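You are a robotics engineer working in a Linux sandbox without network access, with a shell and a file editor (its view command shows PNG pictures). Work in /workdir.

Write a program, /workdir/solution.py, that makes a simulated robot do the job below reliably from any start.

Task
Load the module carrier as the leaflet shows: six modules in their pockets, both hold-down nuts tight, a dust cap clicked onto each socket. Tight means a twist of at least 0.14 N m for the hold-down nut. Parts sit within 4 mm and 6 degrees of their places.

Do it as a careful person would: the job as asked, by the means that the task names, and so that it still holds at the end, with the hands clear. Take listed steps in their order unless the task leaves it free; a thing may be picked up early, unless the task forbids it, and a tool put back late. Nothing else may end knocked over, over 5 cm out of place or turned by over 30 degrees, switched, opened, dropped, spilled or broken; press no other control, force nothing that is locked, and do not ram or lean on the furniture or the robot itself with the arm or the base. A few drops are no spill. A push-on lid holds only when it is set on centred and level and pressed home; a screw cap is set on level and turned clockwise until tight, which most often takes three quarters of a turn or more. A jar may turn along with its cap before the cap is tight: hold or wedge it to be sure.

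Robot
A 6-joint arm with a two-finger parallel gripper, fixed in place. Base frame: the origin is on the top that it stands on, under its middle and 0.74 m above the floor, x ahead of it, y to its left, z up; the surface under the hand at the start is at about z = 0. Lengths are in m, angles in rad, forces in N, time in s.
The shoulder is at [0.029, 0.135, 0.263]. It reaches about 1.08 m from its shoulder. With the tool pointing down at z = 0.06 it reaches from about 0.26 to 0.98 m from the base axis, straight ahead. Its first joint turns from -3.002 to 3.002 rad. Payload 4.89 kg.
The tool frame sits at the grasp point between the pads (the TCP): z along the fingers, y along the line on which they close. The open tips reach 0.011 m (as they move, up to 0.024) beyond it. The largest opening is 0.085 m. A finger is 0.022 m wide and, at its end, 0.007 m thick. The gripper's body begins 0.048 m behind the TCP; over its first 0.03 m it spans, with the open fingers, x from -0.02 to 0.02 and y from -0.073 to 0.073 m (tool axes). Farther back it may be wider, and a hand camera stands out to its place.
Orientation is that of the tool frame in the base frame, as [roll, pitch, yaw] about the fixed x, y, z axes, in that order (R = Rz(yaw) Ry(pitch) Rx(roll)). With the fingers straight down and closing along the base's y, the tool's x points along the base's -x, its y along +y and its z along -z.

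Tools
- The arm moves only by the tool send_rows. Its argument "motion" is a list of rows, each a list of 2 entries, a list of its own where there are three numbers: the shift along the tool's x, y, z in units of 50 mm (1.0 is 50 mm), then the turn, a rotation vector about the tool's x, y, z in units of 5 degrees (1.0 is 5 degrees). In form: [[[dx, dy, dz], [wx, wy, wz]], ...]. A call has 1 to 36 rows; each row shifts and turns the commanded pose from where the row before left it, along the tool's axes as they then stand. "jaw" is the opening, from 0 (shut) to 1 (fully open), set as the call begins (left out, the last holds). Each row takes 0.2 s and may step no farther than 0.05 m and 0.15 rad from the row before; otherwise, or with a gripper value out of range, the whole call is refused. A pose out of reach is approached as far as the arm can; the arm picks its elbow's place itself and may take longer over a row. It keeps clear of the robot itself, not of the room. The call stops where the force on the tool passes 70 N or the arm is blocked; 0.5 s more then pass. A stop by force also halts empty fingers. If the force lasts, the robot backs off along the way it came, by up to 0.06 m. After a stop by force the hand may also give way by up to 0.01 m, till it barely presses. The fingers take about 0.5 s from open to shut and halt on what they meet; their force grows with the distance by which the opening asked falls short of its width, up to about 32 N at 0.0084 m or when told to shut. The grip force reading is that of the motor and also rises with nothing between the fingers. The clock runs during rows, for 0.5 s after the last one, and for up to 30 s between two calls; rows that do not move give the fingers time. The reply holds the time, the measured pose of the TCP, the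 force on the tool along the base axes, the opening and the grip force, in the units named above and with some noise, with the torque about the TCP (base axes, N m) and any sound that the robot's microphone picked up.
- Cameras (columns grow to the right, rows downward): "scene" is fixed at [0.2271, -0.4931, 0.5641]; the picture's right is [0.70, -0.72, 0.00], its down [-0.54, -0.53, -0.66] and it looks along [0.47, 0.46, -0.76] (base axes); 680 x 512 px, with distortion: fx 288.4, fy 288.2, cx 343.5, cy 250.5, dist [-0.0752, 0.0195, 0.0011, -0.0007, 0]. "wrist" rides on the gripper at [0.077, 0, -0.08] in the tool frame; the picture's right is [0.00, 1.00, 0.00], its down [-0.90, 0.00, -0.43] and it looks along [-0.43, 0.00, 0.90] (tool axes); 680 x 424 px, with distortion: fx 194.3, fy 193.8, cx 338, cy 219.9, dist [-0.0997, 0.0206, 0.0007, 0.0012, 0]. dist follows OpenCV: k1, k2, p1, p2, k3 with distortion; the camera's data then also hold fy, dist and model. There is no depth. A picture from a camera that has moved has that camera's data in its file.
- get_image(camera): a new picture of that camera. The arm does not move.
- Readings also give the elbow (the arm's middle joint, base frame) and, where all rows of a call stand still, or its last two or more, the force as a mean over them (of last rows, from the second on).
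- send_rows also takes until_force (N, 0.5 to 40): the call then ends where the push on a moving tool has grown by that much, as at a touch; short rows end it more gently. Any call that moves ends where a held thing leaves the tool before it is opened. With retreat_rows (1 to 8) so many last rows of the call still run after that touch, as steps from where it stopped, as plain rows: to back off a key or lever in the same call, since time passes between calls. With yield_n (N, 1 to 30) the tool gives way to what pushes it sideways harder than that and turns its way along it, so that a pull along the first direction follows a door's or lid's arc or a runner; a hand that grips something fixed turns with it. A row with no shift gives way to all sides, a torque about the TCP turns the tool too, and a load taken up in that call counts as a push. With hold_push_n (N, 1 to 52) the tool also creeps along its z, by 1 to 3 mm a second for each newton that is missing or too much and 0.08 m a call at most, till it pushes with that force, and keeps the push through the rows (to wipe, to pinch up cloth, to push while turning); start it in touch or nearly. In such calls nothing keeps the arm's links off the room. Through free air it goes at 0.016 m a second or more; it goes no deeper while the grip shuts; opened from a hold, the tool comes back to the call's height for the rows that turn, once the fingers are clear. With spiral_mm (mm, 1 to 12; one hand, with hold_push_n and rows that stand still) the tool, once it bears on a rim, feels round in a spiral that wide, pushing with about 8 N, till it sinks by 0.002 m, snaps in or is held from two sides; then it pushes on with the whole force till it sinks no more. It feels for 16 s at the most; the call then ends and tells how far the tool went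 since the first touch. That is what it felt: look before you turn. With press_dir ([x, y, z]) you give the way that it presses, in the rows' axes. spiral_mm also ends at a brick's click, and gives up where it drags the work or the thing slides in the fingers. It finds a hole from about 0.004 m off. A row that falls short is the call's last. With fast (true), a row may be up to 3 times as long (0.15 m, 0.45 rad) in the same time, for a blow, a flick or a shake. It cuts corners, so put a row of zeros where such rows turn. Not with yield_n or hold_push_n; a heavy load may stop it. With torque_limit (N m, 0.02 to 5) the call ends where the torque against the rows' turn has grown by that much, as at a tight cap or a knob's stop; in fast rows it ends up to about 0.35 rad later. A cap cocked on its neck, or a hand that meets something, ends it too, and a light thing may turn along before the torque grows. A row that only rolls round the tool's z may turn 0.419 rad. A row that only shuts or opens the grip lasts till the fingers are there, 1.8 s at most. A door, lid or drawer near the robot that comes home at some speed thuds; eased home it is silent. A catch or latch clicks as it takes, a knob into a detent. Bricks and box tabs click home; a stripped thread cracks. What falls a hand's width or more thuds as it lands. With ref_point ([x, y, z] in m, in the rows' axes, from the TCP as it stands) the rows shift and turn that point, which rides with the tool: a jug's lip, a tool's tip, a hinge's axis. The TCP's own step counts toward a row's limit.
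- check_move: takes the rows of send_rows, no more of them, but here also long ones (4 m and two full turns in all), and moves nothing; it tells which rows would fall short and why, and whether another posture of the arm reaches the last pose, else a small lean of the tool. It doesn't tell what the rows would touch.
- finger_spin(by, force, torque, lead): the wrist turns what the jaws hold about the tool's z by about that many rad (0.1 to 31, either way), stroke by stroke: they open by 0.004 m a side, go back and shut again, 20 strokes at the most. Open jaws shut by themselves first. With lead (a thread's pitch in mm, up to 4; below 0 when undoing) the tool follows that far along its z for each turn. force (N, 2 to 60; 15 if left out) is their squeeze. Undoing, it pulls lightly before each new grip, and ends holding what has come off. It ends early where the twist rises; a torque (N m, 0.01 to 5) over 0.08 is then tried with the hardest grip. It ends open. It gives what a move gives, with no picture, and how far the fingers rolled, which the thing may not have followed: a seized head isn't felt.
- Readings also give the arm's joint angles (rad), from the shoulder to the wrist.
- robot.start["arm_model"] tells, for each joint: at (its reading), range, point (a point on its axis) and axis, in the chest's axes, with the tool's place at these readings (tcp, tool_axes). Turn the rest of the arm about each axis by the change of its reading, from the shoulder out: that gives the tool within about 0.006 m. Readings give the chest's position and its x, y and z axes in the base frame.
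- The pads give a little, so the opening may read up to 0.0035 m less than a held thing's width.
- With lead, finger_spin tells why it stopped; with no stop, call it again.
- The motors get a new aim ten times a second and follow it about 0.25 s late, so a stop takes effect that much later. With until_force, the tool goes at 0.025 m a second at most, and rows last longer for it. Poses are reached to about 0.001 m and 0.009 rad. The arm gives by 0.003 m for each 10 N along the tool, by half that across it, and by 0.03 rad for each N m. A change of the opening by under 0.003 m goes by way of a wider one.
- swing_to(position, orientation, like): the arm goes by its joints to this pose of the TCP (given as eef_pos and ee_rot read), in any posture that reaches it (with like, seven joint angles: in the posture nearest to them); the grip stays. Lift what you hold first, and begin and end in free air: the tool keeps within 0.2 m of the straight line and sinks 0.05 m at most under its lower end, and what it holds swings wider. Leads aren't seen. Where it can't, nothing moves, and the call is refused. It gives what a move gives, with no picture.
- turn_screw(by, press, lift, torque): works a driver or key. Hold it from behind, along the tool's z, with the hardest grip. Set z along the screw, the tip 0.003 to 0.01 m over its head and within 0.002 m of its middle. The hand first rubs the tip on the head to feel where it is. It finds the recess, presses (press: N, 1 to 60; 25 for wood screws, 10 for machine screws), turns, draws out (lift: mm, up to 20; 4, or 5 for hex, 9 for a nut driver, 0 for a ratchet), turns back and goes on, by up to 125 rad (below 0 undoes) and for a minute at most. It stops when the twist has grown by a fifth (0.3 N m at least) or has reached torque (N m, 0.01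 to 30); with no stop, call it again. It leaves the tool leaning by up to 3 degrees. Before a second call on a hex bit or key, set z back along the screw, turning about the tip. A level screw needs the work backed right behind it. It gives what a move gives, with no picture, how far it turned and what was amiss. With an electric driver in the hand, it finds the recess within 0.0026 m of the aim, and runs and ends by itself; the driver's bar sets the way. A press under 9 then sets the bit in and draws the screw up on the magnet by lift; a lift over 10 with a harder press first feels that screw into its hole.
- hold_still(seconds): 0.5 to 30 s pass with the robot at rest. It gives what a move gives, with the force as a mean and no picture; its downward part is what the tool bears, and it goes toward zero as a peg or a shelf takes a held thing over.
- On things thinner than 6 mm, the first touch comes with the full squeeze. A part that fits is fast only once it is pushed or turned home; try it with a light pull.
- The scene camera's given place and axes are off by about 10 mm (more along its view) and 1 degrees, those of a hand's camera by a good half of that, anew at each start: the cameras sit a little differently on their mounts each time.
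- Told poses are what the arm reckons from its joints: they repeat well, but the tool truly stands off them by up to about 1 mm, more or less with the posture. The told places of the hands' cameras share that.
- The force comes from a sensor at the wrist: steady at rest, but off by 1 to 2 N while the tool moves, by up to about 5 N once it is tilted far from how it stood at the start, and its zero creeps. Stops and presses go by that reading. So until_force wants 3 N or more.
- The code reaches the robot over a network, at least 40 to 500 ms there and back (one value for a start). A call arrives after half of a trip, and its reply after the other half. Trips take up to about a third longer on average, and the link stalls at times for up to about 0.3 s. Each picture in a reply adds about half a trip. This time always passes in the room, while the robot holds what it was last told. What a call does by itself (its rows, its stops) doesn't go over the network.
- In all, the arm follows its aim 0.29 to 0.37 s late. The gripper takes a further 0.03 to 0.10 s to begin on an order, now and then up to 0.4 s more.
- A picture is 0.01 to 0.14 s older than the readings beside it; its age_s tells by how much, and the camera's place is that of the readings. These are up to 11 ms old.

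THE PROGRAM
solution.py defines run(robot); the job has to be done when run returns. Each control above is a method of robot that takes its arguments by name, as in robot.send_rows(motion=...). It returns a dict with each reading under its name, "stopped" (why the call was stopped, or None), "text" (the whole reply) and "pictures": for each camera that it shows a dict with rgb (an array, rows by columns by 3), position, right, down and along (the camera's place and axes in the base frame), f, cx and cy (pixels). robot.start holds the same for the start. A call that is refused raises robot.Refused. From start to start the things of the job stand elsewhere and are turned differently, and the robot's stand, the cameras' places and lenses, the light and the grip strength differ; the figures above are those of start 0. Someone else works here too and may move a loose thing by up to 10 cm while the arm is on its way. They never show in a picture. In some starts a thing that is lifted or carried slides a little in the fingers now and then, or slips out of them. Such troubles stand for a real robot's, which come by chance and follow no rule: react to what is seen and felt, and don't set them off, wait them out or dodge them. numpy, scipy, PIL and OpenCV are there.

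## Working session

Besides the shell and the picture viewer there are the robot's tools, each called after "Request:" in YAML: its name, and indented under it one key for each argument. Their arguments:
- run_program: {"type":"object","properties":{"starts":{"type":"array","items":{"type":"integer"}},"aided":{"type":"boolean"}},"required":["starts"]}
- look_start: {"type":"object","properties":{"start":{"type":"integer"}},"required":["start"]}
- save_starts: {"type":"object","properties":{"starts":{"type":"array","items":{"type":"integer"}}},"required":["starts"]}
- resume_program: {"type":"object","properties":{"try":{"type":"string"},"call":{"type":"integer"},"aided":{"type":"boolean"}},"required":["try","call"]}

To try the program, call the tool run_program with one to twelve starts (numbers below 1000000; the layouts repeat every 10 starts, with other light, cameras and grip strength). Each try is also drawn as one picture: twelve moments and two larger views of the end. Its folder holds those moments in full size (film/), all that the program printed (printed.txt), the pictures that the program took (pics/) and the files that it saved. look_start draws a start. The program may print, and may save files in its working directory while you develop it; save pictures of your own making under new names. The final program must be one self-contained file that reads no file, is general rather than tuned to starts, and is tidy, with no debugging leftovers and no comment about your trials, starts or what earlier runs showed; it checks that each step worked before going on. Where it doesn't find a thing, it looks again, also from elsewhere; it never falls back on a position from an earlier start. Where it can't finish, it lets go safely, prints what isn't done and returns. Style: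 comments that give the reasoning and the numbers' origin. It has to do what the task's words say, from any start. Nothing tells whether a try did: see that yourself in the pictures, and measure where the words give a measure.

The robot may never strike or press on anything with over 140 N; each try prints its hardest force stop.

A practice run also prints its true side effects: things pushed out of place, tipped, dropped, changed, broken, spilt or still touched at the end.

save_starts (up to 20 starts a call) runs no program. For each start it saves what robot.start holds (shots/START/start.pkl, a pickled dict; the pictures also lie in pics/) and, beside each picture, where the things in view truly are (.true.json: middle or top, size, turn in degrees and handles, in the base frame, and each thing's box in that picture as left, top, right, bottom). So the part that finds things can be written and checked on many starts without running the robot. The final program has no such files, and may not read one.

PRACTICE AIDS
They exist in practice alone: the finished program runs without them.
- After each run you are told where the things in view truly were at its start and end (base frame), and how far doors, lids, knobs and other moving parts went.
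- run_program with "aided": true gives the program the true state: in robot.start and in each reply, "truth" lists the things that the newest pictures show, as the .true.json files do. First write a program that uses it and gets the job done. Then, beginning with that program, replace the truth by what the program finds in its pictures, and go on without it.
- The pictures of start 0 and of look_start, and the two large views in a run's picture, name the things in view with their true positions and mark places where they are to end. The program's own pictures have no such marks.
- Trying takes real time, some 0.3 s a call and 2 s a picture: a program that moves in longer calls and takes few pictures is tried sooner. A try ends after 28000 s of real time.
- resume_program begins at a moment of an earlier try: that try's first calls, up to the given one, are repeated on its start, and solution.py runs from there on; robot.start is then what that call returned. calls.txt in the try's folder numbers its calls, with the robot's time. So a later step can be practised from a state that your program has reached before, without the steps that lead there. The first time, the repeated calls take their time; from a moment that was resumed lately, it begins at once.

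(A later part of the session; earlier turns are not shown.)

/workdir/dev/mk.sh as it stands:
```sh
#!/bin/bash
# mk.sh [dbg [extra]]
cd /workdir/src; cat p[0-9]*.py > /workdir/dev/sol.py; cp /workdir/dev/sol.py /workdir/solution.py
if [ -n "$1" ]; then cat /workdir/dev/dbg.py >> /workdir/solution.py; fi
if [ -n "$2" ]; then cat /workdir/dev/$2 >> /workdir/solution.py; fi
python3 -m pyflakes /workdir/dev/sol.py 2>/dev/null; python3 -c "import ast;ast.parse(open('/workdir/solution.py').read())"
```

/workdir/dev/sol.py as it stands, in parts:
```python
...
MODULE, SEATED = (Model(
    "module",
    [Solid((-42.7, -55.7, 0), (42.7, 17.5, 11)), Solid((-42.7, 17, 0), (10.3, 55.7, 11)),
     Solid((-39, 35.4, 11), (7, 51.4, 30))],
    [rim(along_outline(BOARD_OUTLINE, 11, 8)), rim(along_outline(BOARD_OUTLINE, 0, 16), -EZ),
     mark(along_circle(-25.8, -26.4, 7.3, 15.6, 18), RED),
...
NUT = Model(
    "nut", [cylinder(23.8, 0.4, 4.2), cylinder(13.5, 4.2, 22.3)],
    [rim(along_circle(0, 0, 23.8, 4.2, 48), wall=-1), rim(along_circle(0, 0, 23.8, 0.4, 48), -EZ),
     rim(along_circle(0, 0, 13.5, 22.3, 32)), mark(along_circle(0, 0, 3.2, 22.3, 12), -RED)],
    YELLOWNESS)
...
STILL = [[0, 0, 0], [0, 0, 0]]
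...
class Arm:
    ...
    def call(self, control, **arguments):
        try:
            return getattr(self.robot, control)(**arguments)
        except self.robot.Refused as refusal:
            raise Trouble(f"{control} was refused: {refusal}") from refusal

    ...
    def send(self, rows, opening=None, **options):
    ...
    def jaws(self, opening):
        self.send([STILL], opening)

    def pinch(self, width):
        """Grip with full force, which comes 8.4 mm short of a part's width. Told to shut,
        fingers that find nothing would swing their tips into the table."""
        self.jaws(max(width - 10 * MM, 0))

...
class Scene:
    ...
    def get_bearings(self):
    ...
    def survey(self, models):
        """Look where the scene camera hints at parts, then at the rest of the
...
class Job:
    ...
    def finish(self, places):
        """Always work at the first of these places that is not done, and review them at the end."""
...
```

View /workdir/runs/031_start85/film.png

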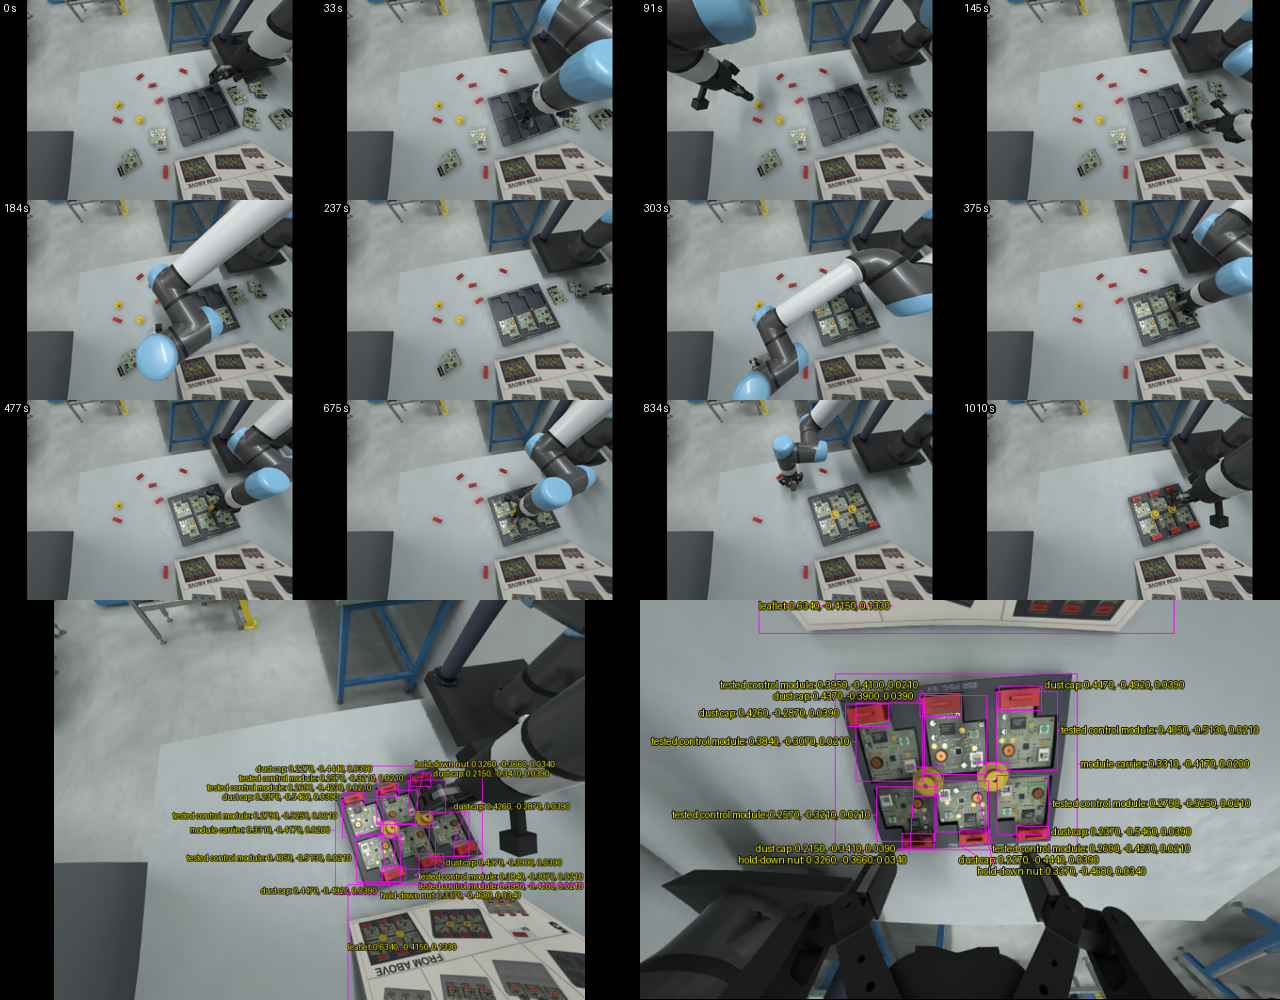

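```bash
cd /workdir && for s in 82 83 84 89; do grep -E "fastened True|seated.*False|click" runs/031_start$s/log.txt | cut -c1-120; echo; done
cat > dev/tight.py <<'EOF'


_spin = Job.spin
def spin(self, place, way, torque):
    r = _spin(self, place, way, torque)
    arm = self.arm
    def yaw():
        T = arm.call('get_image', camera='wrist')['truth']
        n = min((a for a in T if 'nut' in a['name']), key=lambda a: np.linalg.norm(np.array(a['centre'][:2]) - arm.tool[:2, 3]))
        c = [a for a in T if 'carrier' in a['name']][0]
        return (n['yaw'] - c['yaw']) % 360
    out = [yaw()]
    arm.pinch(.027); out.append(yaw()); tq = []
    for k in range(7):
        tq.append(arm.send([[[0, 0, 0], [0, 0, .5]]] + [STILL] * 2)['wrist_torque'][2]); out.append(yaw())
    arm.jaws(.039)
    print('TIGHT', place.name, out, tq)
    return r
Job.spin = spin
def do(self):
    scene = self.scene
    scene.get_bearings(); scene.survey([MODULE, NUT])
    for count in (6, 8): self.finish(scene.places[:count])
Job.do = do
EOF
dev/mk.sh dbg tight.py
```

```text
321  813 p70 step ======== cap 1 fastened True [1.7s]
338  843 p75 step ======== cap 2 fastened True [2.2s]
355  872 p80 step ======== cap 3 fastened True 
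372  902 p85 step ======== cap 4 fastened True 
389  930 p90 step ======== cap 5 fastened True 
413  968 p95 step ======== cap 6 fastened True [1.7s]
415  970 p96 seated cap 3 False [-0.7 -2.5  0.   0.   0.   7.1] 0.72  
415  970 p96 seated cap 4 False [0. 0. 0. 0. 0. 0.] 0.00  
416  970 p97 seated cap 3 False [-0.4 -2.3  0.   0.   0.   6.1] 0.73  
418  975 p98 step ======== cap 3 fastened True 
419  975 p99 seated cap 4 False [0. 0. 0. 0. 0. 0.] 0.00  
421  984 p100 step ======== cap 4 fastened True 

339  859 p66 step ======== cap 1 fastened True [1.9s]
356  897 p71 step ======== cap 2 fastened True [1.5s]
373  928 p76 step ======== cap 3 fastened True [1.5s]
390  961 p81 step ======== cap 4 fastened True 
407  991 p86 step ======== cap 5 fastened True 
426 1027 p91 step ======== cap 6 fastened True 
428 1030 p92 seated cap 4 False [ 1.4 -2.3  0.   0.  -0.  -2.4] 0.47  
429 1030 p93 seated cap 4 False [ 1.  -0.4 -0.  -0.  -0.  -5.4] 0.47  
432 1041 p94 step ======== cap 4 fastened True 

308  884 p66 step ======== cap 1 fastened True 
325  919 p71 step ======== cap 2 fastened True 
342  952 p76 step ======== cap 3 fastened True 
359  986 p81 step ======== cap 4 fastened True 
376 1020 p86 step ======== cap 5 fastened True 
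395 1055 p91 step ======== cap 6 fastened True 
397 1058 p92 seated cap 4 False [ 0.6 -4.8  0.  -0.   0.   2.6] 0.53  
398 1058 p93 seated cap 4 False [-0.1 -3.3  0.  -0.   0.   2.8] 0.50  
401 1070 p94 step ======== cap 4 fastened True 

335  837 p68 step ======== cap 1 fastened True 
352  871 p73 step ======== cap 2 fastened True [1.8s]
369  901 p78 step ======== cap 3 fastened True 
388  930 p83 step ======== cap 4 fastened True 
405  958 p88 step ======== cap 5 fastened True 
443 1016 p97 step ======== cap 6 fastened True 
445 1018 p98 seated cap 4 False [0. 0. 0. 0. 0. 0.] 0.00  
446 1018 p99 seated cap 4 False [0. 0. 0. 0. 0. 0.] 0.00  
449 1029 p100 step ======== cap 4 fastened True 
```

Request:
run_program:
  starts: [80,83,84,88]
  aided: true

```text
start 80: the program ran to its end; ended at 731 s after 302 calls; force stops 0; side effects: none; picture: runs/032_start80/film.png
truly, at the start (base frame, m): module carrier middle [0.553, -0.035, 0.02], turned -45.0 degrees; tested control module middle [0.354, -0.177, 0.015], turned 138.0 degrees; tested control module middle [0.248, 0.114, 0.015], turned 141.0 degrees; tested control module middle [0.442, 0.191, 0.015], turned -55.0 degrees; tested control module middle [0.417, 0.359, 0.015], turned 41.0 degrees; tested control module middle [0.726, -0.211, 0.015], turned 138.0 degrees; tested control module middle [0.976, -0.17, 0.015], turned -2.0 degrees; dust cap middle [0.878, -0.235, 0.011], turned -91.0 degrees; dust cap middle [0.777, -0.292, 0.011], turned -152.0 degrees; dust cap middle [0.911, -0.307, 0.011], turned -70.0 degrees; dust cap middle [0.444, -0.241, 0.011], turned 77.0 degrees; dust cap middle [0.865, -0.391, 0.011], turned 5.0 degrees; dust cap middle [0.487, -0.36,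 0.011], turned -56.0 degrees; hold-down nut middle [0.593, -0.301, 0.011], turned -146.0 degrees; hold-down nut middle [0.713, -0.349, 0.011], turned 70.0 degrees
truly, at the end (base frame, m): module carrier middle [0.553, -0.034, 0.02], turned -45.0 degrees; tested control module middle [0.58, -0.151, 0.021], turned 136.0 degrees; tested control module middle [0.434, -0.006, 0.021], turned 136.0 degrees; tested control module middle [0.524, 0.083, 0.021], turned -44.0 degrees; tested control module middle [0.507, -0.079, 0.021], turned 135.0 degrees; tested control module middle [0.597, 0.011, 0.021], turned -44.0 degrees; tested control module middle [0.671, -0.061, 0.021], turned -44.0 degrees; dust cap middle [0.878, -0.235, 0.011], turned -91.0 degrees; dust cap middle [0.777, -0.292, 0.011], turned -152.0 degrees; dust cap middle [0.911, -0.307, 0.011], turned -70.0 degrees; dust cap middle [0.444, -0.241, 0.011], turned 77.0 degrees; dust cap middle [0.865, -0.391, 0.011], turned 5.0 degrees; dust cap middle [0.487, -0.36, 0.011], turned -56.0 degrees; hold-down nut middle [0.516, 0.002, 0.034], turned -130.0 degrees; hold-down nut middle [0.589, -0.07, 0.034], turned 57.0 degrees; leaflet middle [0.728, 0.16, 0.133], turned -45.0 degrees
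TIGHT nut 1 [275.0, 275.0, 275.0, 275.0, 275.0, 275.0, 275.0, 275.0, 275.0] [0.35, 0.36, 0.28, 0.28, 0.23, 0.24, 0.2]
TIGHT nut 2 [109.0, 109.0, 107.0, 105.0, 102.0, 102.0, 102.0, 102.0, 102.0] [0.28, 0.26, 0.24, 0.49, 0.5, 0.46, 0.42]
The carrier is loaded.

start 83: the program ran to its end; ended at 913 s after 372 calls; force stops 0; side effects: none; picture: runs/032_start83/film.png
truly, at the start (base frame, m): module carrier middle [0.349, -0.295, 0.02], turned -88.0 degrees; tested control module middle [0.224, -0.065, 0.015], turned -85.0 degrees; tested control module middle [0.193, 0.083, 0.015], turned -59.0 degrees; tested control module middle [0.382, -0.038, 0.015], turned -92.0 degrees; tested control module middle [0.571, 0.0, 0.015], turned -5.0 degrees; tested control module middle [0.388, -0.542, 0.015], turned 167.0 degrees; tested control module middle [0.524, -0.728, 0.015], turned 59.0 degrees; dust cap middle [0.141, -0.319, 0.011], turned -108.0 degrees; dust cap middle [0.115, -0.684, 0.011], turned -95.0 degrees; dust cap middle [0.15, -0.758, 0.011], turned 114.0 degrees; dust cap middle [0.238, -0.546, 0.011], turned -125.0 degrees; dust cap middle [0.295, -0.73, 0.011], turned -5.0 degrees; dust cap middle [0.167, -0.523, 0.011], turned 172.0 degrees; hold-down nut middle [0.249, -0.625, 0.011], turned -80.0 degrees; hold-down nut middle [0.072, -0.536, 0.011], turned -108.0 degrees
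truly, at the end (base frame, m): module carrier middle [0.348, -0.294, 0.02], turned -88.0 degrees; tested control module middle [0.284, -0.296, 0.021], turned 92.0 degrees; tested control module middle [0.281, -0.194, 0.021], turned 92.0 degrees; tested control module middle [0.408, -0.189, 0.021], turned -88.0 degrees; tested control module middle [0.288, -0.399, 0.021], turned 92.0 degrees; tested control module middle [0.412, -0.292, 0.021], turned -88.0 degrees; tested control module middle [0.416, -0.395, 0.021], turned -88.0 degrees; dust cap middle [0.141, -0.319, 0.011], turned -108.0 degrees; dust cap middle [0.115, -0.684, 0.011], turned -95.0 degrees; dust cap middle [0.15, -0.758, 0.011], turned 114.0 degrees; dust cap middle [0.238, -0.546, 0.011], turned -125.0 degrees; dust cap middle [0.295, -0.73, 0.011], turned -5.0 degrees; dust cap middle [0.167, -0.523, 0.011], turned 172.0 degrees; hold-down nut middle [0.346, -0.243, 0.034], turned -154.0 degrees; hold-down nut middle [0.35, -0.345, 0.034], turned -20.0 degrees; leaflet middle [0.622, -0.302, 0.133], turned -88.0 degrees
module 1: a move ended early (stopped in row 7: the held thing left the tool; the commanded pose is now the measured one)
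module 4: a move ended early (stopped in row 13: the held thing left the tool; the commanded pose is now the measured one)
module 5: a move ended early (stopped in row 10: the held thing left the tool; the commanded pose is now the measured one)
TIGHT nut 1 [297.0, 297.0, 296.0, 294.0, 294.0, 294.0, 294.0, 294.0, 294.0] [0.25, 0.22, 0.3, 0.33, 0.32, 0.3, 0.28]
TIGHT nut 2 [71.0, 71.0, 70.0, 68.0, 67.0, 67.0, 67.0, 67.0, 67.0] [0.23, 0.25, 0.4, 0.31, 0.3, 0.3, 0.28]
The carrier is loaded.

start 84: the program ran to its end; ended at 2450 s after 850 calls; force stops 1, the hardest at 70 N; side effects: ct nut0 is still touched; picture: runs/032_start84/film.png
truly, at the start (base frame, m): module carrier middle [0.47, 0.027, 0.02], turned -48.0 degrees; tested control module middle [0.237, 0.133, 0.015], turned -55.0 degrees; tested control module middle [0.086, 0.176, 0.015], turned -48.0 degrees; tested control module middle [0.422, 0.342, 0.015], turned -160.0 degrees; tested control module middle [0.118, 0.329, 0.015], turned 38.0 degrees; tested control module middle [0.705, -0.124, 0.015], turned -78.0 degrees; tested control module middle [0.919, -0.216, 0.015], turned 1.0 degrees; dust cap middle [0.727, -0.374, 0.011], turned 91.0 degrees; dust cap middle [0.689, -0.286, 0.011], turned -14.0 degrees; dust cap middle [0.569, -0.365, 0.011], turned 143.0 degrees; dust cap middle [0.305, -0.24, 0.011], turned -146.0 degrees; dust cap middle [0.378, -0.259, 0.011], turned 47.0 degrees; dust cap middle [0.327, -0.349, 0.011], turned 31.0 degrees; hold-down nut middle [0.411, -0.368, 0.011], turned 39.0 degrees; hold-down nut middle [0.263, -0.122, 0.011], turned 92.0 degrees; leaflet middle [0.698, 0.189, 0.133], turned -46.0 degrees
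truly, at the end (base frame, m): module carrier middle [0.457, 0.046, 0.02], turned -42.0 degrees; tested control module middle [0.489, -0.071, 0.021], turned 139.0 degrees; tested control module middle [0.337, 0.068, 0.021], turned 138.0 degrees; tested control module middle [0.415, -0.001, 0.021], turned 138.0 degrees; tested control module middle [0.422, 0.163, 0.021], turned -42.0 degrees; tested control module middle [0.501, 0.093, 0.021], turned -42.0 degrees; tested control module middle [0.578, 0.023, 0.021], turned -42.0 degrees; dust cap middle [0.727, -0.374, 0.011], turned 91.0 degrees; dust cap middle [0.689, -0.286, 0.011], turned -14.0 degrees; dust cap middle [0.569, -0.365, 0.011], turned 143.0 degrees; dust cap middle [0.305, -0.24, 0.011], turned -146.0 degrees; dust cap middle [0.378, -0.259, 0.011], turned 47.0 degrees; dust cap middle [0.327, -0.349, 0.011], turned 31.0 degrees; hold-down nut middle [0.427, 0.07, 0.109], turned 60.0 degrees; hold-down nut middle [0.263, -0.122, 0.011], turned 92.0 degrees; leaflet middle [0.698, 0.189, 0.133], turned -46.0 degrees
nut 1: nut 1 did not turn: stopped in row 2: the force on the tool passed its limit at 70 N (the readings are from after the stop); the commanded pose is now the measured one
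module 2: module 2 does not show in its place
TIGHT nut 1 [115.0, 115.0, 113.0, 110.0, 108.0, 105.0, 103.0, 101.0, 98.0] [-0.02, -0.02, -0.01, -0.02, 0.0, -0.01, -0.01]
module 2: nut 1 does not come off
TIGHT nut 1 [94.0, 94.0, 91.0, 88.0, 86.0, 83.0, 81.0, 78.0, 76.0] [0.0, 0.0, 0.01, 0.02, 0.01, 0.01, 0.01]
module 2: nut 1 does not come off
TIGHT nut 1 [102.0, 102.0, 100.0, 97.0, 95.0, 92.0, 90.0, 87.0, 85.0] [0.0, -0.01, -0.02, -0.01, -0.02, 0.01, 0.02]
module 2: nut 1 does not come off
TIGHT nut 1 [86.0, 86.0, 84.0, 83.0, 81.0, 78.0, 76.0, 73.0, 71.0] [0.02, -0.01, 0.0, 0.01, 0.0, 0.02, 0.01]
module 2: nut 1 does not come off
TIGHT nut 1 [105.0, 105.0, 102.0, 100.0, 97.0, 95.0, 92.0, 90.0, 87.0] [0.02, -0.01, 0.0, 0.02, 0.01, 0.03, 0.04]
module 2: nut 1 does not come off
TIGHT nut 1 [87.0, 88.0, 85.0, 82.0, 80.0, 78.0, 75.0, 73.0, 71.0] [0.05, 0.04, 0.03, 0.02, 0.02, 0.03, 0.0]
module 2: nut 1 does not come off
TIGHT nut 1 [110.0, 110.0, 107.0, 105.0, 102.0, 100.0, 97.0, 95.0, 92.0] [0.01, -0.01, -0.01, -0.02, 0.0, 0.03, 0.03]
module 2: nut 1 does not come off
TIGHT nut 1 [91.0, 91.0, 88.0, 85.0, 83.0, 80.0, 78.0, 75.0, 73.0] [0.01, 0.01, 0.01, 0.02, 0.01, 0.02, 0.03]
module 2: nut 1 does not come off
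TIGHT nut 1 [116.0, 116.0, 114.0, 112.0, 109.0, 107.0, 104.0, 101.0, 98.0] [0.01, 0.0, 0.0, 0.0, -0.01, 0.03, 0.03]
module 2: nut 1 does not come off
Stopped, as module 2 was given up. Not done: module 2, module 3, nut 1, nut 2, cap 1, cap 2, cap 3, cap 4, cap 5, cap 6.

start 88: the program ran to its end; ended at 769 s after 315 calls; force stops 0; side effects: none; picture: runs/032_start88/film.png
truly, at the start (base frame, m): module carrier middle [0.404, -0.227, 0.02], turned 46.0 degrees; tested control module middle [0.249, -0.041, 0.015], turned -178.0 degrees; tested control module middle [0.41, 0.318, 0.015], turned -138.0 degrees; tested control module middle [0.351, 0.186, 0.015], turned 96.0 degrees; tested control module middle [0.511, 0.037, 0.015], turned 144.0 degrees; tested control module middle [0.828, -0.204, 0.015], turned -62.0 degrees; tested control module middle [0.971, -0.31, 0.015], turned 42.0 degrees; dust cap middle [0.692, -0.434, 0.011], turned -5.0 degrees; dust cap middle [0.759, -0.295, 0.011], turned 42.0 degrees; dust cap middle [0.656, -0.29, 0.011], turned -18.0 degrees; dust cap middle [0.564, -0.36, 0.011], turned -160.0 degrees; dust cap middle [0.637, -0.107, 0.011], turned 67.0 degrees; dust cap middle [0.633, -0.397, 0.011], turned -108.0 degrees; hold-down nut middle [0.865, -0.399, 0.011], turned 53.0 degrees; hold-down nut middle [0.794, -0.594, 0.011], turned 32.0 degrees
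truly, at the end (base frame, m): module carrier middle [0.405, -0.226, 0.02], turned 46.0 degrees; tested control module middle [0.451, -0.271, 0.021], turned -134.0 degrees; tested control module middle [0.379, -0.345, 0.021], turned -134.0 degrees; tested control module middle [0.432, -0.109, 0.021], turned 45.0 degrees; tested control module middle [0.288, -0.255, 0.021], turned 46.0 degrees; tested control module middle [0.36, -0.182, 0.021], turned 46.0 degrees; tested control module middle [0.523, -0.197, 0.021], turned -134.0 degrees; dust cap middle [0.692, -0.434, 0.011], turned -5.0 degrees; dust cap middle [0.759, -0.295, 0.011], turned 42.0 degrees; dust cap middle [0.656, -0.29, 0.011], turned -18.0 degrees; dust cap middle [0.564, -0.36, 0.011], turned -160.0 degrees; dust cap middle [0.637, -0.107, 0.011], turned 67.0 degrees; dust cap middle [0.633, -0.397, 0.011], turned -108.0 degrees; hold-down nut middle [0.369, -0.263, 0.034], turned 10.0 degrees; hold-down nut middle [0.441, -0.189, 0.034], turned -103.0 degrees
module 6: no module can be gripped
TIGHT nut 1 [334.0, 334.0, 334.0, 334.0, 332.0, 330.0, 328.0, 325.0, 324.0] [-0.03, 0.1, 0.1, 0.16, 0.19, 0.24, 0.38]
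TIGHT nut 2 [216.0, 216.0, 214.0, 211.0, 210.0, 210.0, 210.0, 210.0, 210.0] [0.24, 0.25, 0.27, 0.2, 0.18, 0.12, 0.08]
The carrier is loaded.
```

```bash
cd /workdir && ls && wc -l src/*.py && ls runs | tail -20 && cat dev/mk.sh && cat dev/tight.py
```

```text
dev
pics
runs
shots
solution.py
src
start0
  153 src/p1_geometry.py
  207 src/p2_models.py
  293 src/p3_vision.py
  290 src/p4_arm.py
   58 src/p5_grips.py
  369 src/p6_scene.py
  181 src/p7_plan.py
  423 src/p8_job.py
 1974 total
026_start71
026_start76
027_start71
028_start71
029_start71
030_start66
031_start80
031_start81
031_start82
031_start83
031_start84
031_start85
031_start86
031_start87
031_start88
031_start89
032_start80
032_start83
032_start84
032_start88
#!/bin/bash
# mk.sh [dbg [extra]]
cd /workdir/src; cat p[0-9]*.py > /workdir/dev/sol.py; cp /workdir/dev/sol.py /workdir/solution.py
if [ -n "$1" ]; then cat /workdir/dev/dbg.py >> /workdir/solution.py; fi
if [ -n "$2" ]; then cat /workdir/dev/$2 >> /workdir/solution.py; fi
python3 -m pyflakes /workdir/dev/sol.py 2>/dev/null; python3 -c "import ast;ast.parse(open('/workdir/solution.py').read())"


_spin = Job.spin
def spin(self, place, way, torque):
    r = _spin(self, place, way, torque)
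    arm = self.arm
    def yaw():
        T = arm.call('get_image', camera='wrist')['truth']
        n = min((a for a in T if 'nut' in a['name']), key=lambda a: np.linalg.norm(np.array(a['centre'][:2]) - arm.tool[:2, 3]))
        c = [a for a in T if 'carrier' in a['name']][0]
        return (n['yaw'] - c['yaw']) % 360
    out = [yaw()]
    arm.pinch(.027); out.append(yaw()); tq = []
    for k in range(7):
        tq.append(arm.send([[[0, 0, 0], [0, 0, .5]]] + [STILL] * 2)['wrist_torque'][2]); out.append(yaw())
    arm.jaws(.039)
    print('TIGHT', place.name, out, tq)
    return r
Job.spin = spin
def do(self):
    scene = self.scene
    scene.get_bearings(); scene.survey([MODULE, NUT])
    for count in (6, 8): self.finish(scene.places[:count])
Job.do = do
```

```bash
cd /workdir && cat src/p8_job.py
```

```text
# ----------------------------------------------------------------- the job

TWIST = 0.2  # N m: the 0.14 that is asked, and a margin for the wrist sensor
TRIES = 10  # for each step of the leaflet


class Held:
    """A part in the fingers; pose is in the tool frame, width the reading when it was gripped."""

    def __init__(self, model, grip, pose, width):
        self.model, self.grip, self.pose, self.width = model, grip, pose, width

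    def points(self):
        return apply(self.pose, self.model.point[::4])


class Job:
    def __init__(self, robot):
        self.arm = Arm(robot)
        self.scene = Scene(self.arm)
        self.planner = Planner(self.arm, self.scene)
        self.held = None

    def go(self, pose, opening=None):
        load = self.held.points() if self.held else ()
        self.arm.travel(pose, self.scene.tall, self.scene.low(), load, opening)

    def holding(self):
        return self.held is not None and self.arm.opening > self.held.width - 3 * MM

    # Picking up

    def approach(self, place):
        """Stand over a part that a fresh picture shows where it was expected."""
        arm, scene = self.arm, self.scene
        for looks in range(7):
            if not any(part.model is place.model for part in scene.loose):
                scene.survey([place.model])
            plan = self.planner.plan(place)
            above = plan.tool @ APPROACH
            if looks and arm.near(above, 0.02, 0.2) and abs(arm.opening - plan.grip.opening) < 4 * MM:
                return plan
            self.go(above, plan.grip.opening)
            scene.notice(scene.picture(), plan.part.middle[:2], 0.16)
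        raise Trouble(f"the {place.model.name} does not stay put")

    def reach_down(self, tool):
        """Bring the open fingers round a part."""
        self.arm.move(tool @ shift(0, 0, -0.04))
        if self.arm.feel(tool, 7):
            raise Trouble("the fingers met something on their way down")
        if not self.arm.near(tool, 3 * MM, 0.04):
            raise Trouble("the arm fell short of the part")

    def lift(self):
        """Up to the carrying height; under the stand's plate there is room for less."""
        arm, held = self.arm, self.held
        balls = hand_balls(arm.opening, held.points())
        rises = [rise for rise in (CARRY_HEIGHT - held.model.lowest(arm.tool @ held.pose), 0.03, 0.012)
                 if fits([shift(0, 0, rise) @ arm.tool], balls, self.scene.tall, [TABLE])]
        arm.rise(max(rises + [4 * MM]))

    def take(self, plan):
        arm, scene, part, grip = self.arm, self.scene, plan.part, plan.grip
        self.reach_down(plan.tool)
        arm.pinch(grip.width)
        # The pads give, so the opening reads up to 3.5 mm under the width.
        if not -4.5 * MM < arm.opening - grip.width < 2.5 * MM:
            raise Trouble(f"the fingers missed the {part.model.name}")
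        # The pads have centred the part and turned it square to them.
        view = scene.picture()
        guess = arm.tool @ inv(grip.tool)
        guess, spread = (guess, FREE) if part.fallen else (level(guess), LYING)
        spread = np.where(np.r_[grip.pinch, 0, 0, 1], (0.3 * MM,) * 3 + (0.005,) * 3, spread)
        pose, score = best_fit(view, part.model, round_about(guess, 3 * MM), spread, scene.leaflet)
        if score < FOUND:
            raise Trouble(f"the {part.model.name} does not show between the fingers")
        scene.loose.remove(part)
        self.held = Held(part.model, grip, inv(arm.tool) @ pose, arm.opening)
        self.lift()

    def rearrange(self, plan):
        """Drag, park or tip a part. The grip need not be exact, as the part is found anew."""
        arm, part = self.arm, plan.part
        self.reach_down(plan.tool)
        arm.pinch(plan.grip.width)
        if arm.opening < plan.grip.width - 3 * MM:
            # Taken askew, it turns square to the pads, and is narrower then.
            arm.rise(tip_reach(0.02) - tip_reach(arm.opening))
            arm.jaws(0)
        if arm.opening < 3 * MM:
            raise Trouble(f"the fingers missed the {part.model.name}")
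        self.scene.loose.remove(part)
        self.held = Held(part.model, plan.grip, inv(arm.tool) @ part.pose, arm.opening)
        if plan.action == "drag":
            arm.feel(plan.goal @ inv(plan.tool) @ arm.tool, 12)
            self.let_go()
        else:
            self.lift()
            self.set_down(plan.goal)
        self.find_dropped(part.model, (plan.goal @ inv(plan.tool) @ part.pose)[:2, 3])

    # Putting down

    def check_hold(self, view):
        """Measure the part in the fingers. It can slide down between the pads,
        and a module's weight can make it sag about their line."""
        held, tool, screens = self.held, self.arm.tool, self.scene.leaflet
        if not self.holding():
            raise Trouble(f"the {held.model.name} slipped out of the fingers")
        pose = tool @ held.pose
        slides = [shift(0, 0, -slide * MM) for slide in (0, 4, 8, 12)]
        seen, score = best_fit(view, held.model, [slide @ pose for slide in slides], SLID, screens)
        if held.model is MODULE and score < 0.75:
            pinch = held.grip.pinch
            spread = np.r_[np.where(pinch, 0.5 * MM, 8 * MM), np.where(pinch, 0.2, 0.01)]
            guesses = [slide @ tool @ turn(EY * sag * DEG) @ held.pose
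                       for sag in (0, 8, -8, 16, -16) for slide in slides]
            sagged, better = best_fit(view, MODULE, guesses, spread, screens)
            if better > score + 0.1:
                seen, score = sagged, better
        if score < FOUND:
            raise Trouble(f"the {held.model.name} does not show between the fingers")
        # Light and background shift these fits by a millimetre or so.
        change = offset(pose, seen)
        if np.linalg.norm(change[:3]) > 2 * MM or np.linalg.norm(change[3:]) > 1.2 * DEG:
            held.pose = inv(tool) @ seen

    def hover(self, goal, mouth, aim):
        """Bring the held part to just above the mouth of a goal; aim measures the goal anew."""
        arm, held = self.arm, self.held
        for _ in range(6):
            if apart(arm.tool @ held.pose, goal) > 0.02:
                self.go(shift(0, 0, CARRY_HEIGHT - goal[2, 3]) @ goal @ inv(held.pose))
            view = self.scene.picture()
            self.check_hold(view)
            goal = aim(view, placed(held.model.solids, arm.tool @ held.pose))
            above = shift(0, 0, mouth + 6 * MM) @ goal @ inv(held.pose)
            if arm.near(above, 2 * MM, 1.5 * DEG):
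                return goal
            if not fits([above], hand_balls(arm.opening), self.scene.tall, self.scene.low(goal)):
                raise Trouble(f"the {held.model.name} hangs too crooked to be put in")
            if apart(arm.tool @ held.pose, goal) <= 0.02:
                # First across, then down, so that it stays clear of its neighbours.
                across = shift(0, 0, max(0, self.short_of(goal) - mouth - 6 * MM)) @ above
                arm.follow(arm.line(across, 0.02) + arm.line(above, 0.02, across))
        raise Trouble(f"the {held.model.name} does not hang still")

    def short_of(self, goal):
        return (self.arm.tool @ self.held.pose - goal)[2, 3]

    def lower(self, goal, mouth):
        """Set the held part down by touch."""
        arm, tool = self.arm, goal @ inv(self.held.pose)
        arm.move(shift(0, 0, mouth + 3 * MM) @ tool)
        arm.feel(shift(0, 0, -3 * MM) @ tool, 5)
        if not self.holding():
            raise Trouble(f"the {self.held.model.name} slipped out of the fingers")

    def let_go(self):
        opening, self.held = self.held.grip.opening, None
        self.arm.jaws(opening)
        self.arm.move(self.arm.tool @ APPROACH, 0.015)

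    def set_down(self, tool):
        """Put the held part on the table, which it meets about at this tool pose,
        or sooner if it has slid or sagged."""
        self.go(shift(0, 0, CARRY_HEIGHT) @ tool)
        self.arm.move(shift(0, 0, 0.025) @ tool)
        self.arm.feel(shift(0, 0, -5 * MM) @ tool, 4)
        self.let_go()

    def coax(self, goal, model):
        """A cap or nut has under 1 mm of play. A firmer push clicks a cap home,
        also over its chamfer; what still bears on the rim is felt round for the fit."""
        arm = self.arm
        if model is CAP:
            arm.feel(shift(0, 0, -12 * MM) @ arm.tool, 10)
        if self.short_of(goal) > 3 * MM and not arm.clicked:
            arm.send([STILL] * 3, hold_push_n=10, spiral_mm=3, press_dir=(-arm.tool[2, :3]).tolist())

    def put(self, place, same):
        arm, scene = self.arm, self.scene
        for _ in range(3):
            goal = self.hover(place.pose(scene.carrier) @ same, place.mouth,
                              lambda view, screens: scene.aim(view, place, screens) @ same)
            arm.clicked = False
            self.lower(goal, place.mouth)
            if place.model is not MODULE:
                self.coax(goal, place.model)
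            if self.short_of(goal) < 3 * MM or arm.clicked:
                place.filled, place.fastened = True, arm.clicked
                return self.let_go()
            arm.rise(max(place.mouth + 12 * MM - self.short_of(goal), 6 * MM), 0.01)
        raise Trouble(f"{place.name} does not go in")

    # Fastening

    def stand_over(self, place, choices, opening):
        """Go over a filled place for one of the grips; gives the tool pose, freshly measured."""
        seat = place.pose(self.scene.carrier)
        options = [(grip.cost + abs(stance(seat @ grip.tool)[5]), grip) for grip in choices]
        for grip, in cheapest(options):
            if self.planner.clear([seat @ grip.tool, seat @ grip.tool @ APPROACH], grip, []):
                self.go(seat @ grip.tool @ APPROACH, opening)
                return self.scene.aim(self.scene.picture(), place) @ grip.tool
        raise Trouble(f"{place.name} is out of reach")

    def spin(self, place, way, torque):
        """Turn a nut down (way 1) or up (-1) stroke by stroke, for nine turns at most: its thread
        has under seven. Tells whether the twist rose to torque, and did so again in a fresh grip."""
        arm, grip = self.arm, SPINS[0]
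        tool = self.stand_over(place, SPINS, grip.opening)
        back, ahead = (self.planner.room_to_roll(tool, grip, side) for side in (-way, way))
        span = abs(ahead - back)
        if span < 0.5:
            raise Trouble(f"there is no room to turn {place.name}")
        self.reach_down(tool)

        def sweep(roll, turned):
            """Poses up to that roll, at the height that the nut has by then."""
            height = place.seat[2, 3] - CARRIER_TOP
            rise = np.clip(height - way * turned * LEAD, 0, NUT_START) - height
            return Postures(stepped([stance(arm.tool), stance(tool) + (0, 0, rise, 0, 0, roll)])[1:]).tools

        stops = 0
        for turned in np.arange(0, 18 * np.pi, span):
            arm.follow(sweep(back, turned))
            arm.pinch(grip.width)
            if arm.opening < grip.width - 4.5 * MM:
                raise Trouble(f"the fingers missed {place.name}")
            ending = arm.send(arm.rows(sweep(ahead, turned + span)), torque_limit=torque)["stopped"]
            arm.jaws(grip.opening)
            if ending and "torque" not in ending:
                raise Trouble(f"{place.name} did not turn: {ending}")
            stops = stops + 1 if ending else 0
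            if stops == 2:
                return True
        return False

    def tighten(self, place):
        tight = self.spin(place, 1, TWIST)
        self.arm.move(self.arm.tool @ APPROACH, 0.015)
        self.confirm(place)
        if not tight or place.seat[2, 3] > CARRIER_TOP + NUT_START / 2:
            raise Trouble(f"{place.name} is not tight")

    def take_off(self, place):
        """Undo a nut and lay it on the table."""
        arm, grip = self.arm, SPINS[0]
        place.done = False
        self.scene.look_at(place.pose(self.scene.carrier)[:2, 3], 0.1)
        self.confirm(place)
        self.spin(place, -1, 2 * TWIST)
        arm.pinch(grip.width)
        if arm.feel(shift(0, 0, place.mouth) @ arm.tool, 4):
            raise Trouble(f"{place.name} does not come off")
        self.held = Held(NUT, grip, inv(grip.tool), arm.opening)
        self.lift()
        place.filled, place.seat = False, level(place.seat, CARRIER_TOP + NUT_START)
        self.set_aside()
        self.find_dropped(NUT, arm.tool[:2, 3])

    def press(self, place):
        """Press a cap that has not clicked home with the shut fingertips on its rib."""
        tips = grips((0, 0), CAP_RIB[1][2], [(0, 0, 0), (180, 0, 0)])
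        tool = self.stand_over(place, [grip for grip in tips if abs(grip.lean) < UPRIGHT], 1 * MM)
        self.arm.move(shift(0, 0, 15 * MM) @ tool)
        self.arm.feel(shift(0, 0, -12 * MM) @ tool, 20)
        self.arm.move(tool @ APPROACH, 0.015)
        self.confirm(place)

    def confirm(self, place):
        """Look whether the part sits in its place; if not, it counts as dropped."""
        scene = self.scene
        view = scene.picture()
        scene.aim(view, place)
        pose = scene.seated(view, place)
        if pose is None:
            view = scene.look_at(place.pose(scene.carrier)[:2, 3], 0.1, wrap(stance(self.arm.tool)[5] + 1.5))
            scene.aim(view, place)
            pose = scene.seated(view, place)
        if pose is None:
            place.filled = place.fastened = False
            scene.dropped.add(place.model)
            raise Trouble(f"{place.name} does not show in its place")
        if place.model is NUT:
            place.seat = shift(0, 0, (pose - place.pose(scene.carrier))[2, 3]) @ place.seat

    # The steps, and what to do when one fails

    def fill(self, place):
        for _ in range(6):
            plan = self.approach(place)
            self.planner.tried[plan.grip] += 1
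            if plan.action == "put":
                self.take(plan)
                return self.put(place, plan.goal)
            self.rearrange(plan)
        raise Trouble(f"no {place.model.name} could be brought into a good grip")

    def step(self, place):
        if not place.filled:
            # A module that has left its pocket cannot get back in under the nuts' flanges.
            for stud in self.scene.places:
                if place.model is MODULE and stud.model is NUT and stud.filled:
                    self.take_off(stud)
            self.fill(place)
        self.confirm(place)
        if place.model is NUT:
            self.tighten(place)
        elif place.model is CAP and not place.fastened:
            self.press(place)
        place.done = True
        self.planner.tried.clear()

    def find_dropped(self, model, spot):
        """Look for a part that left the fingers about there, from up to four sides."""
        scene = self.scene
        scene.dropped.add(model)
        roll = stance(self.arm.tool)[5]
        for turns in (0, 1, 0.5, 1.5):
            with contextlib.suppress(Trouble):
                scene.notice(scene.look_at(spot, 0.12, wrap(roll + turns * np.pi)), spot, 0.2)
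            if not scene.lacking(model):
                return

    def set_aside(self):
        """Put what the fingers hold down on a free spot of the table, or failing that right below."""
        arm, held = self.arm, self.held
        goal = self.planner.parking(Part(held.model, arm.tool @ held.pose), held.grip, GRIPS[held.model])
        if goal is not None:
            with contextlib.suppress(Trouble):
                self.set_down(goal @ inv(held.pose))
        if self.holding():
            arm.feel(shift(0, 0, -arm.tool[2, 3]) @ arm.tool, 4)
            self.let_go()

    def recover(self, place):
        """After a trouble: empty the hand, back off, and see how things lie now."""
        arm, scene = self.arm, self.scene
        arm.send([STILL] * 3)
        dropped = self.held is not None
        if self.holding():
            self.set_aside()
        # With the arm's lag and that of the stop, a move ends some three rows after a slip.
        self.held, spot = None, arm.trail[-4:][0][:2, 3]
        arm.jaws(min(arm.opening + FINGER_PLAY, FULL_OPENING))
        if arm.tool[2, 3] < 0.08:
            arm.move(arm.tool @ APPROACH, 0.015)
        seat = place.pose(scene.carrier)
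        if dropped and apart(arm.tool, seat) < 0.1:
            # It may have fallen right into its place.
            view = scene.look_at(seat[:2, 3], 0.1)
            scene.aim(view, place)
            place.filled = scene.seated(view, place) is not None
        if not place.filled and (dropped or scene.lacking(place.model)):
            self.find_dropped(place.model, spot)
        elif not place.filled:
            scene.notice(scene.look_at(spot, 0.15), spot, 0.2)

    def review(self):
        """Look over the whole carrier; a step whose part does not show is taken up again."""
        scene = self.scene
        view = scene.look_at(scene.carrier[:2, 3], 0.14)
        scene.track_carrier(view)
        for place in scene.places:
            place.done = place.done and scene.seated(view, place) is not None

    def finish(self, places):
        """Always work at the first of these places that is not done, and review them at the end."""
        place, troubled, reviewed = places[0], False, False
        while not (reviewed and all(other.done for other in places)):
            try:
                if troubled:
                    self.recover(place)
                    troubled = False
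                    if place.model is not MODULE:
                        self.review()  # the cause may lie in an earlier step
                place = next((other for other in places if not other.done), place)
                if place.done:
                    self.review()
                    reviewed = True
                else:
                    self.step(place)
            except Trouble as trouble:
                print(f"{place.name}: {trouble}")
                troubled, reviewed = True, False
                place.troubles += 1
                if place.troubles == TRIES:
                    raise Trouble(f"{place.name} was given up") from trouble

    def do(self):
        """Follow the leaflet: the modules, the nuts, the caps."""
        scene = self.scene
        scene.get_bearings()
        scene.survey([MODULE, NUT, CAP])
        for count in (len(POCKETS), len(POCKETS) + len(STUDS), len(scene.places)):
            self.finish(scene.places[:count])

    def withdraw(self):
        """Leave nothing in the fingers, and the hand clear above the work."""
        arm = self.arm
        if self.holding():
            self.set_aside()
        if arm.tool[2, 3] < 0.16:
            arm.move(arm.tool @ APPROACH)


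def run(robot):
    job = Job(robot)
    try:
        job.do()
        print("The carrier is loaded.")
    except Trouble as trouble:
        left = [place.name for place in job.scene.places if not place.done]
        print(f"Stopped, as {trouble}. Not done: {', '.join(left) if job.scene.places else 'everything'}.")
    try:
        job.withdraw()
    except Trouble as trouble:
        print(f"The hand is not clear: {trouble}")
```

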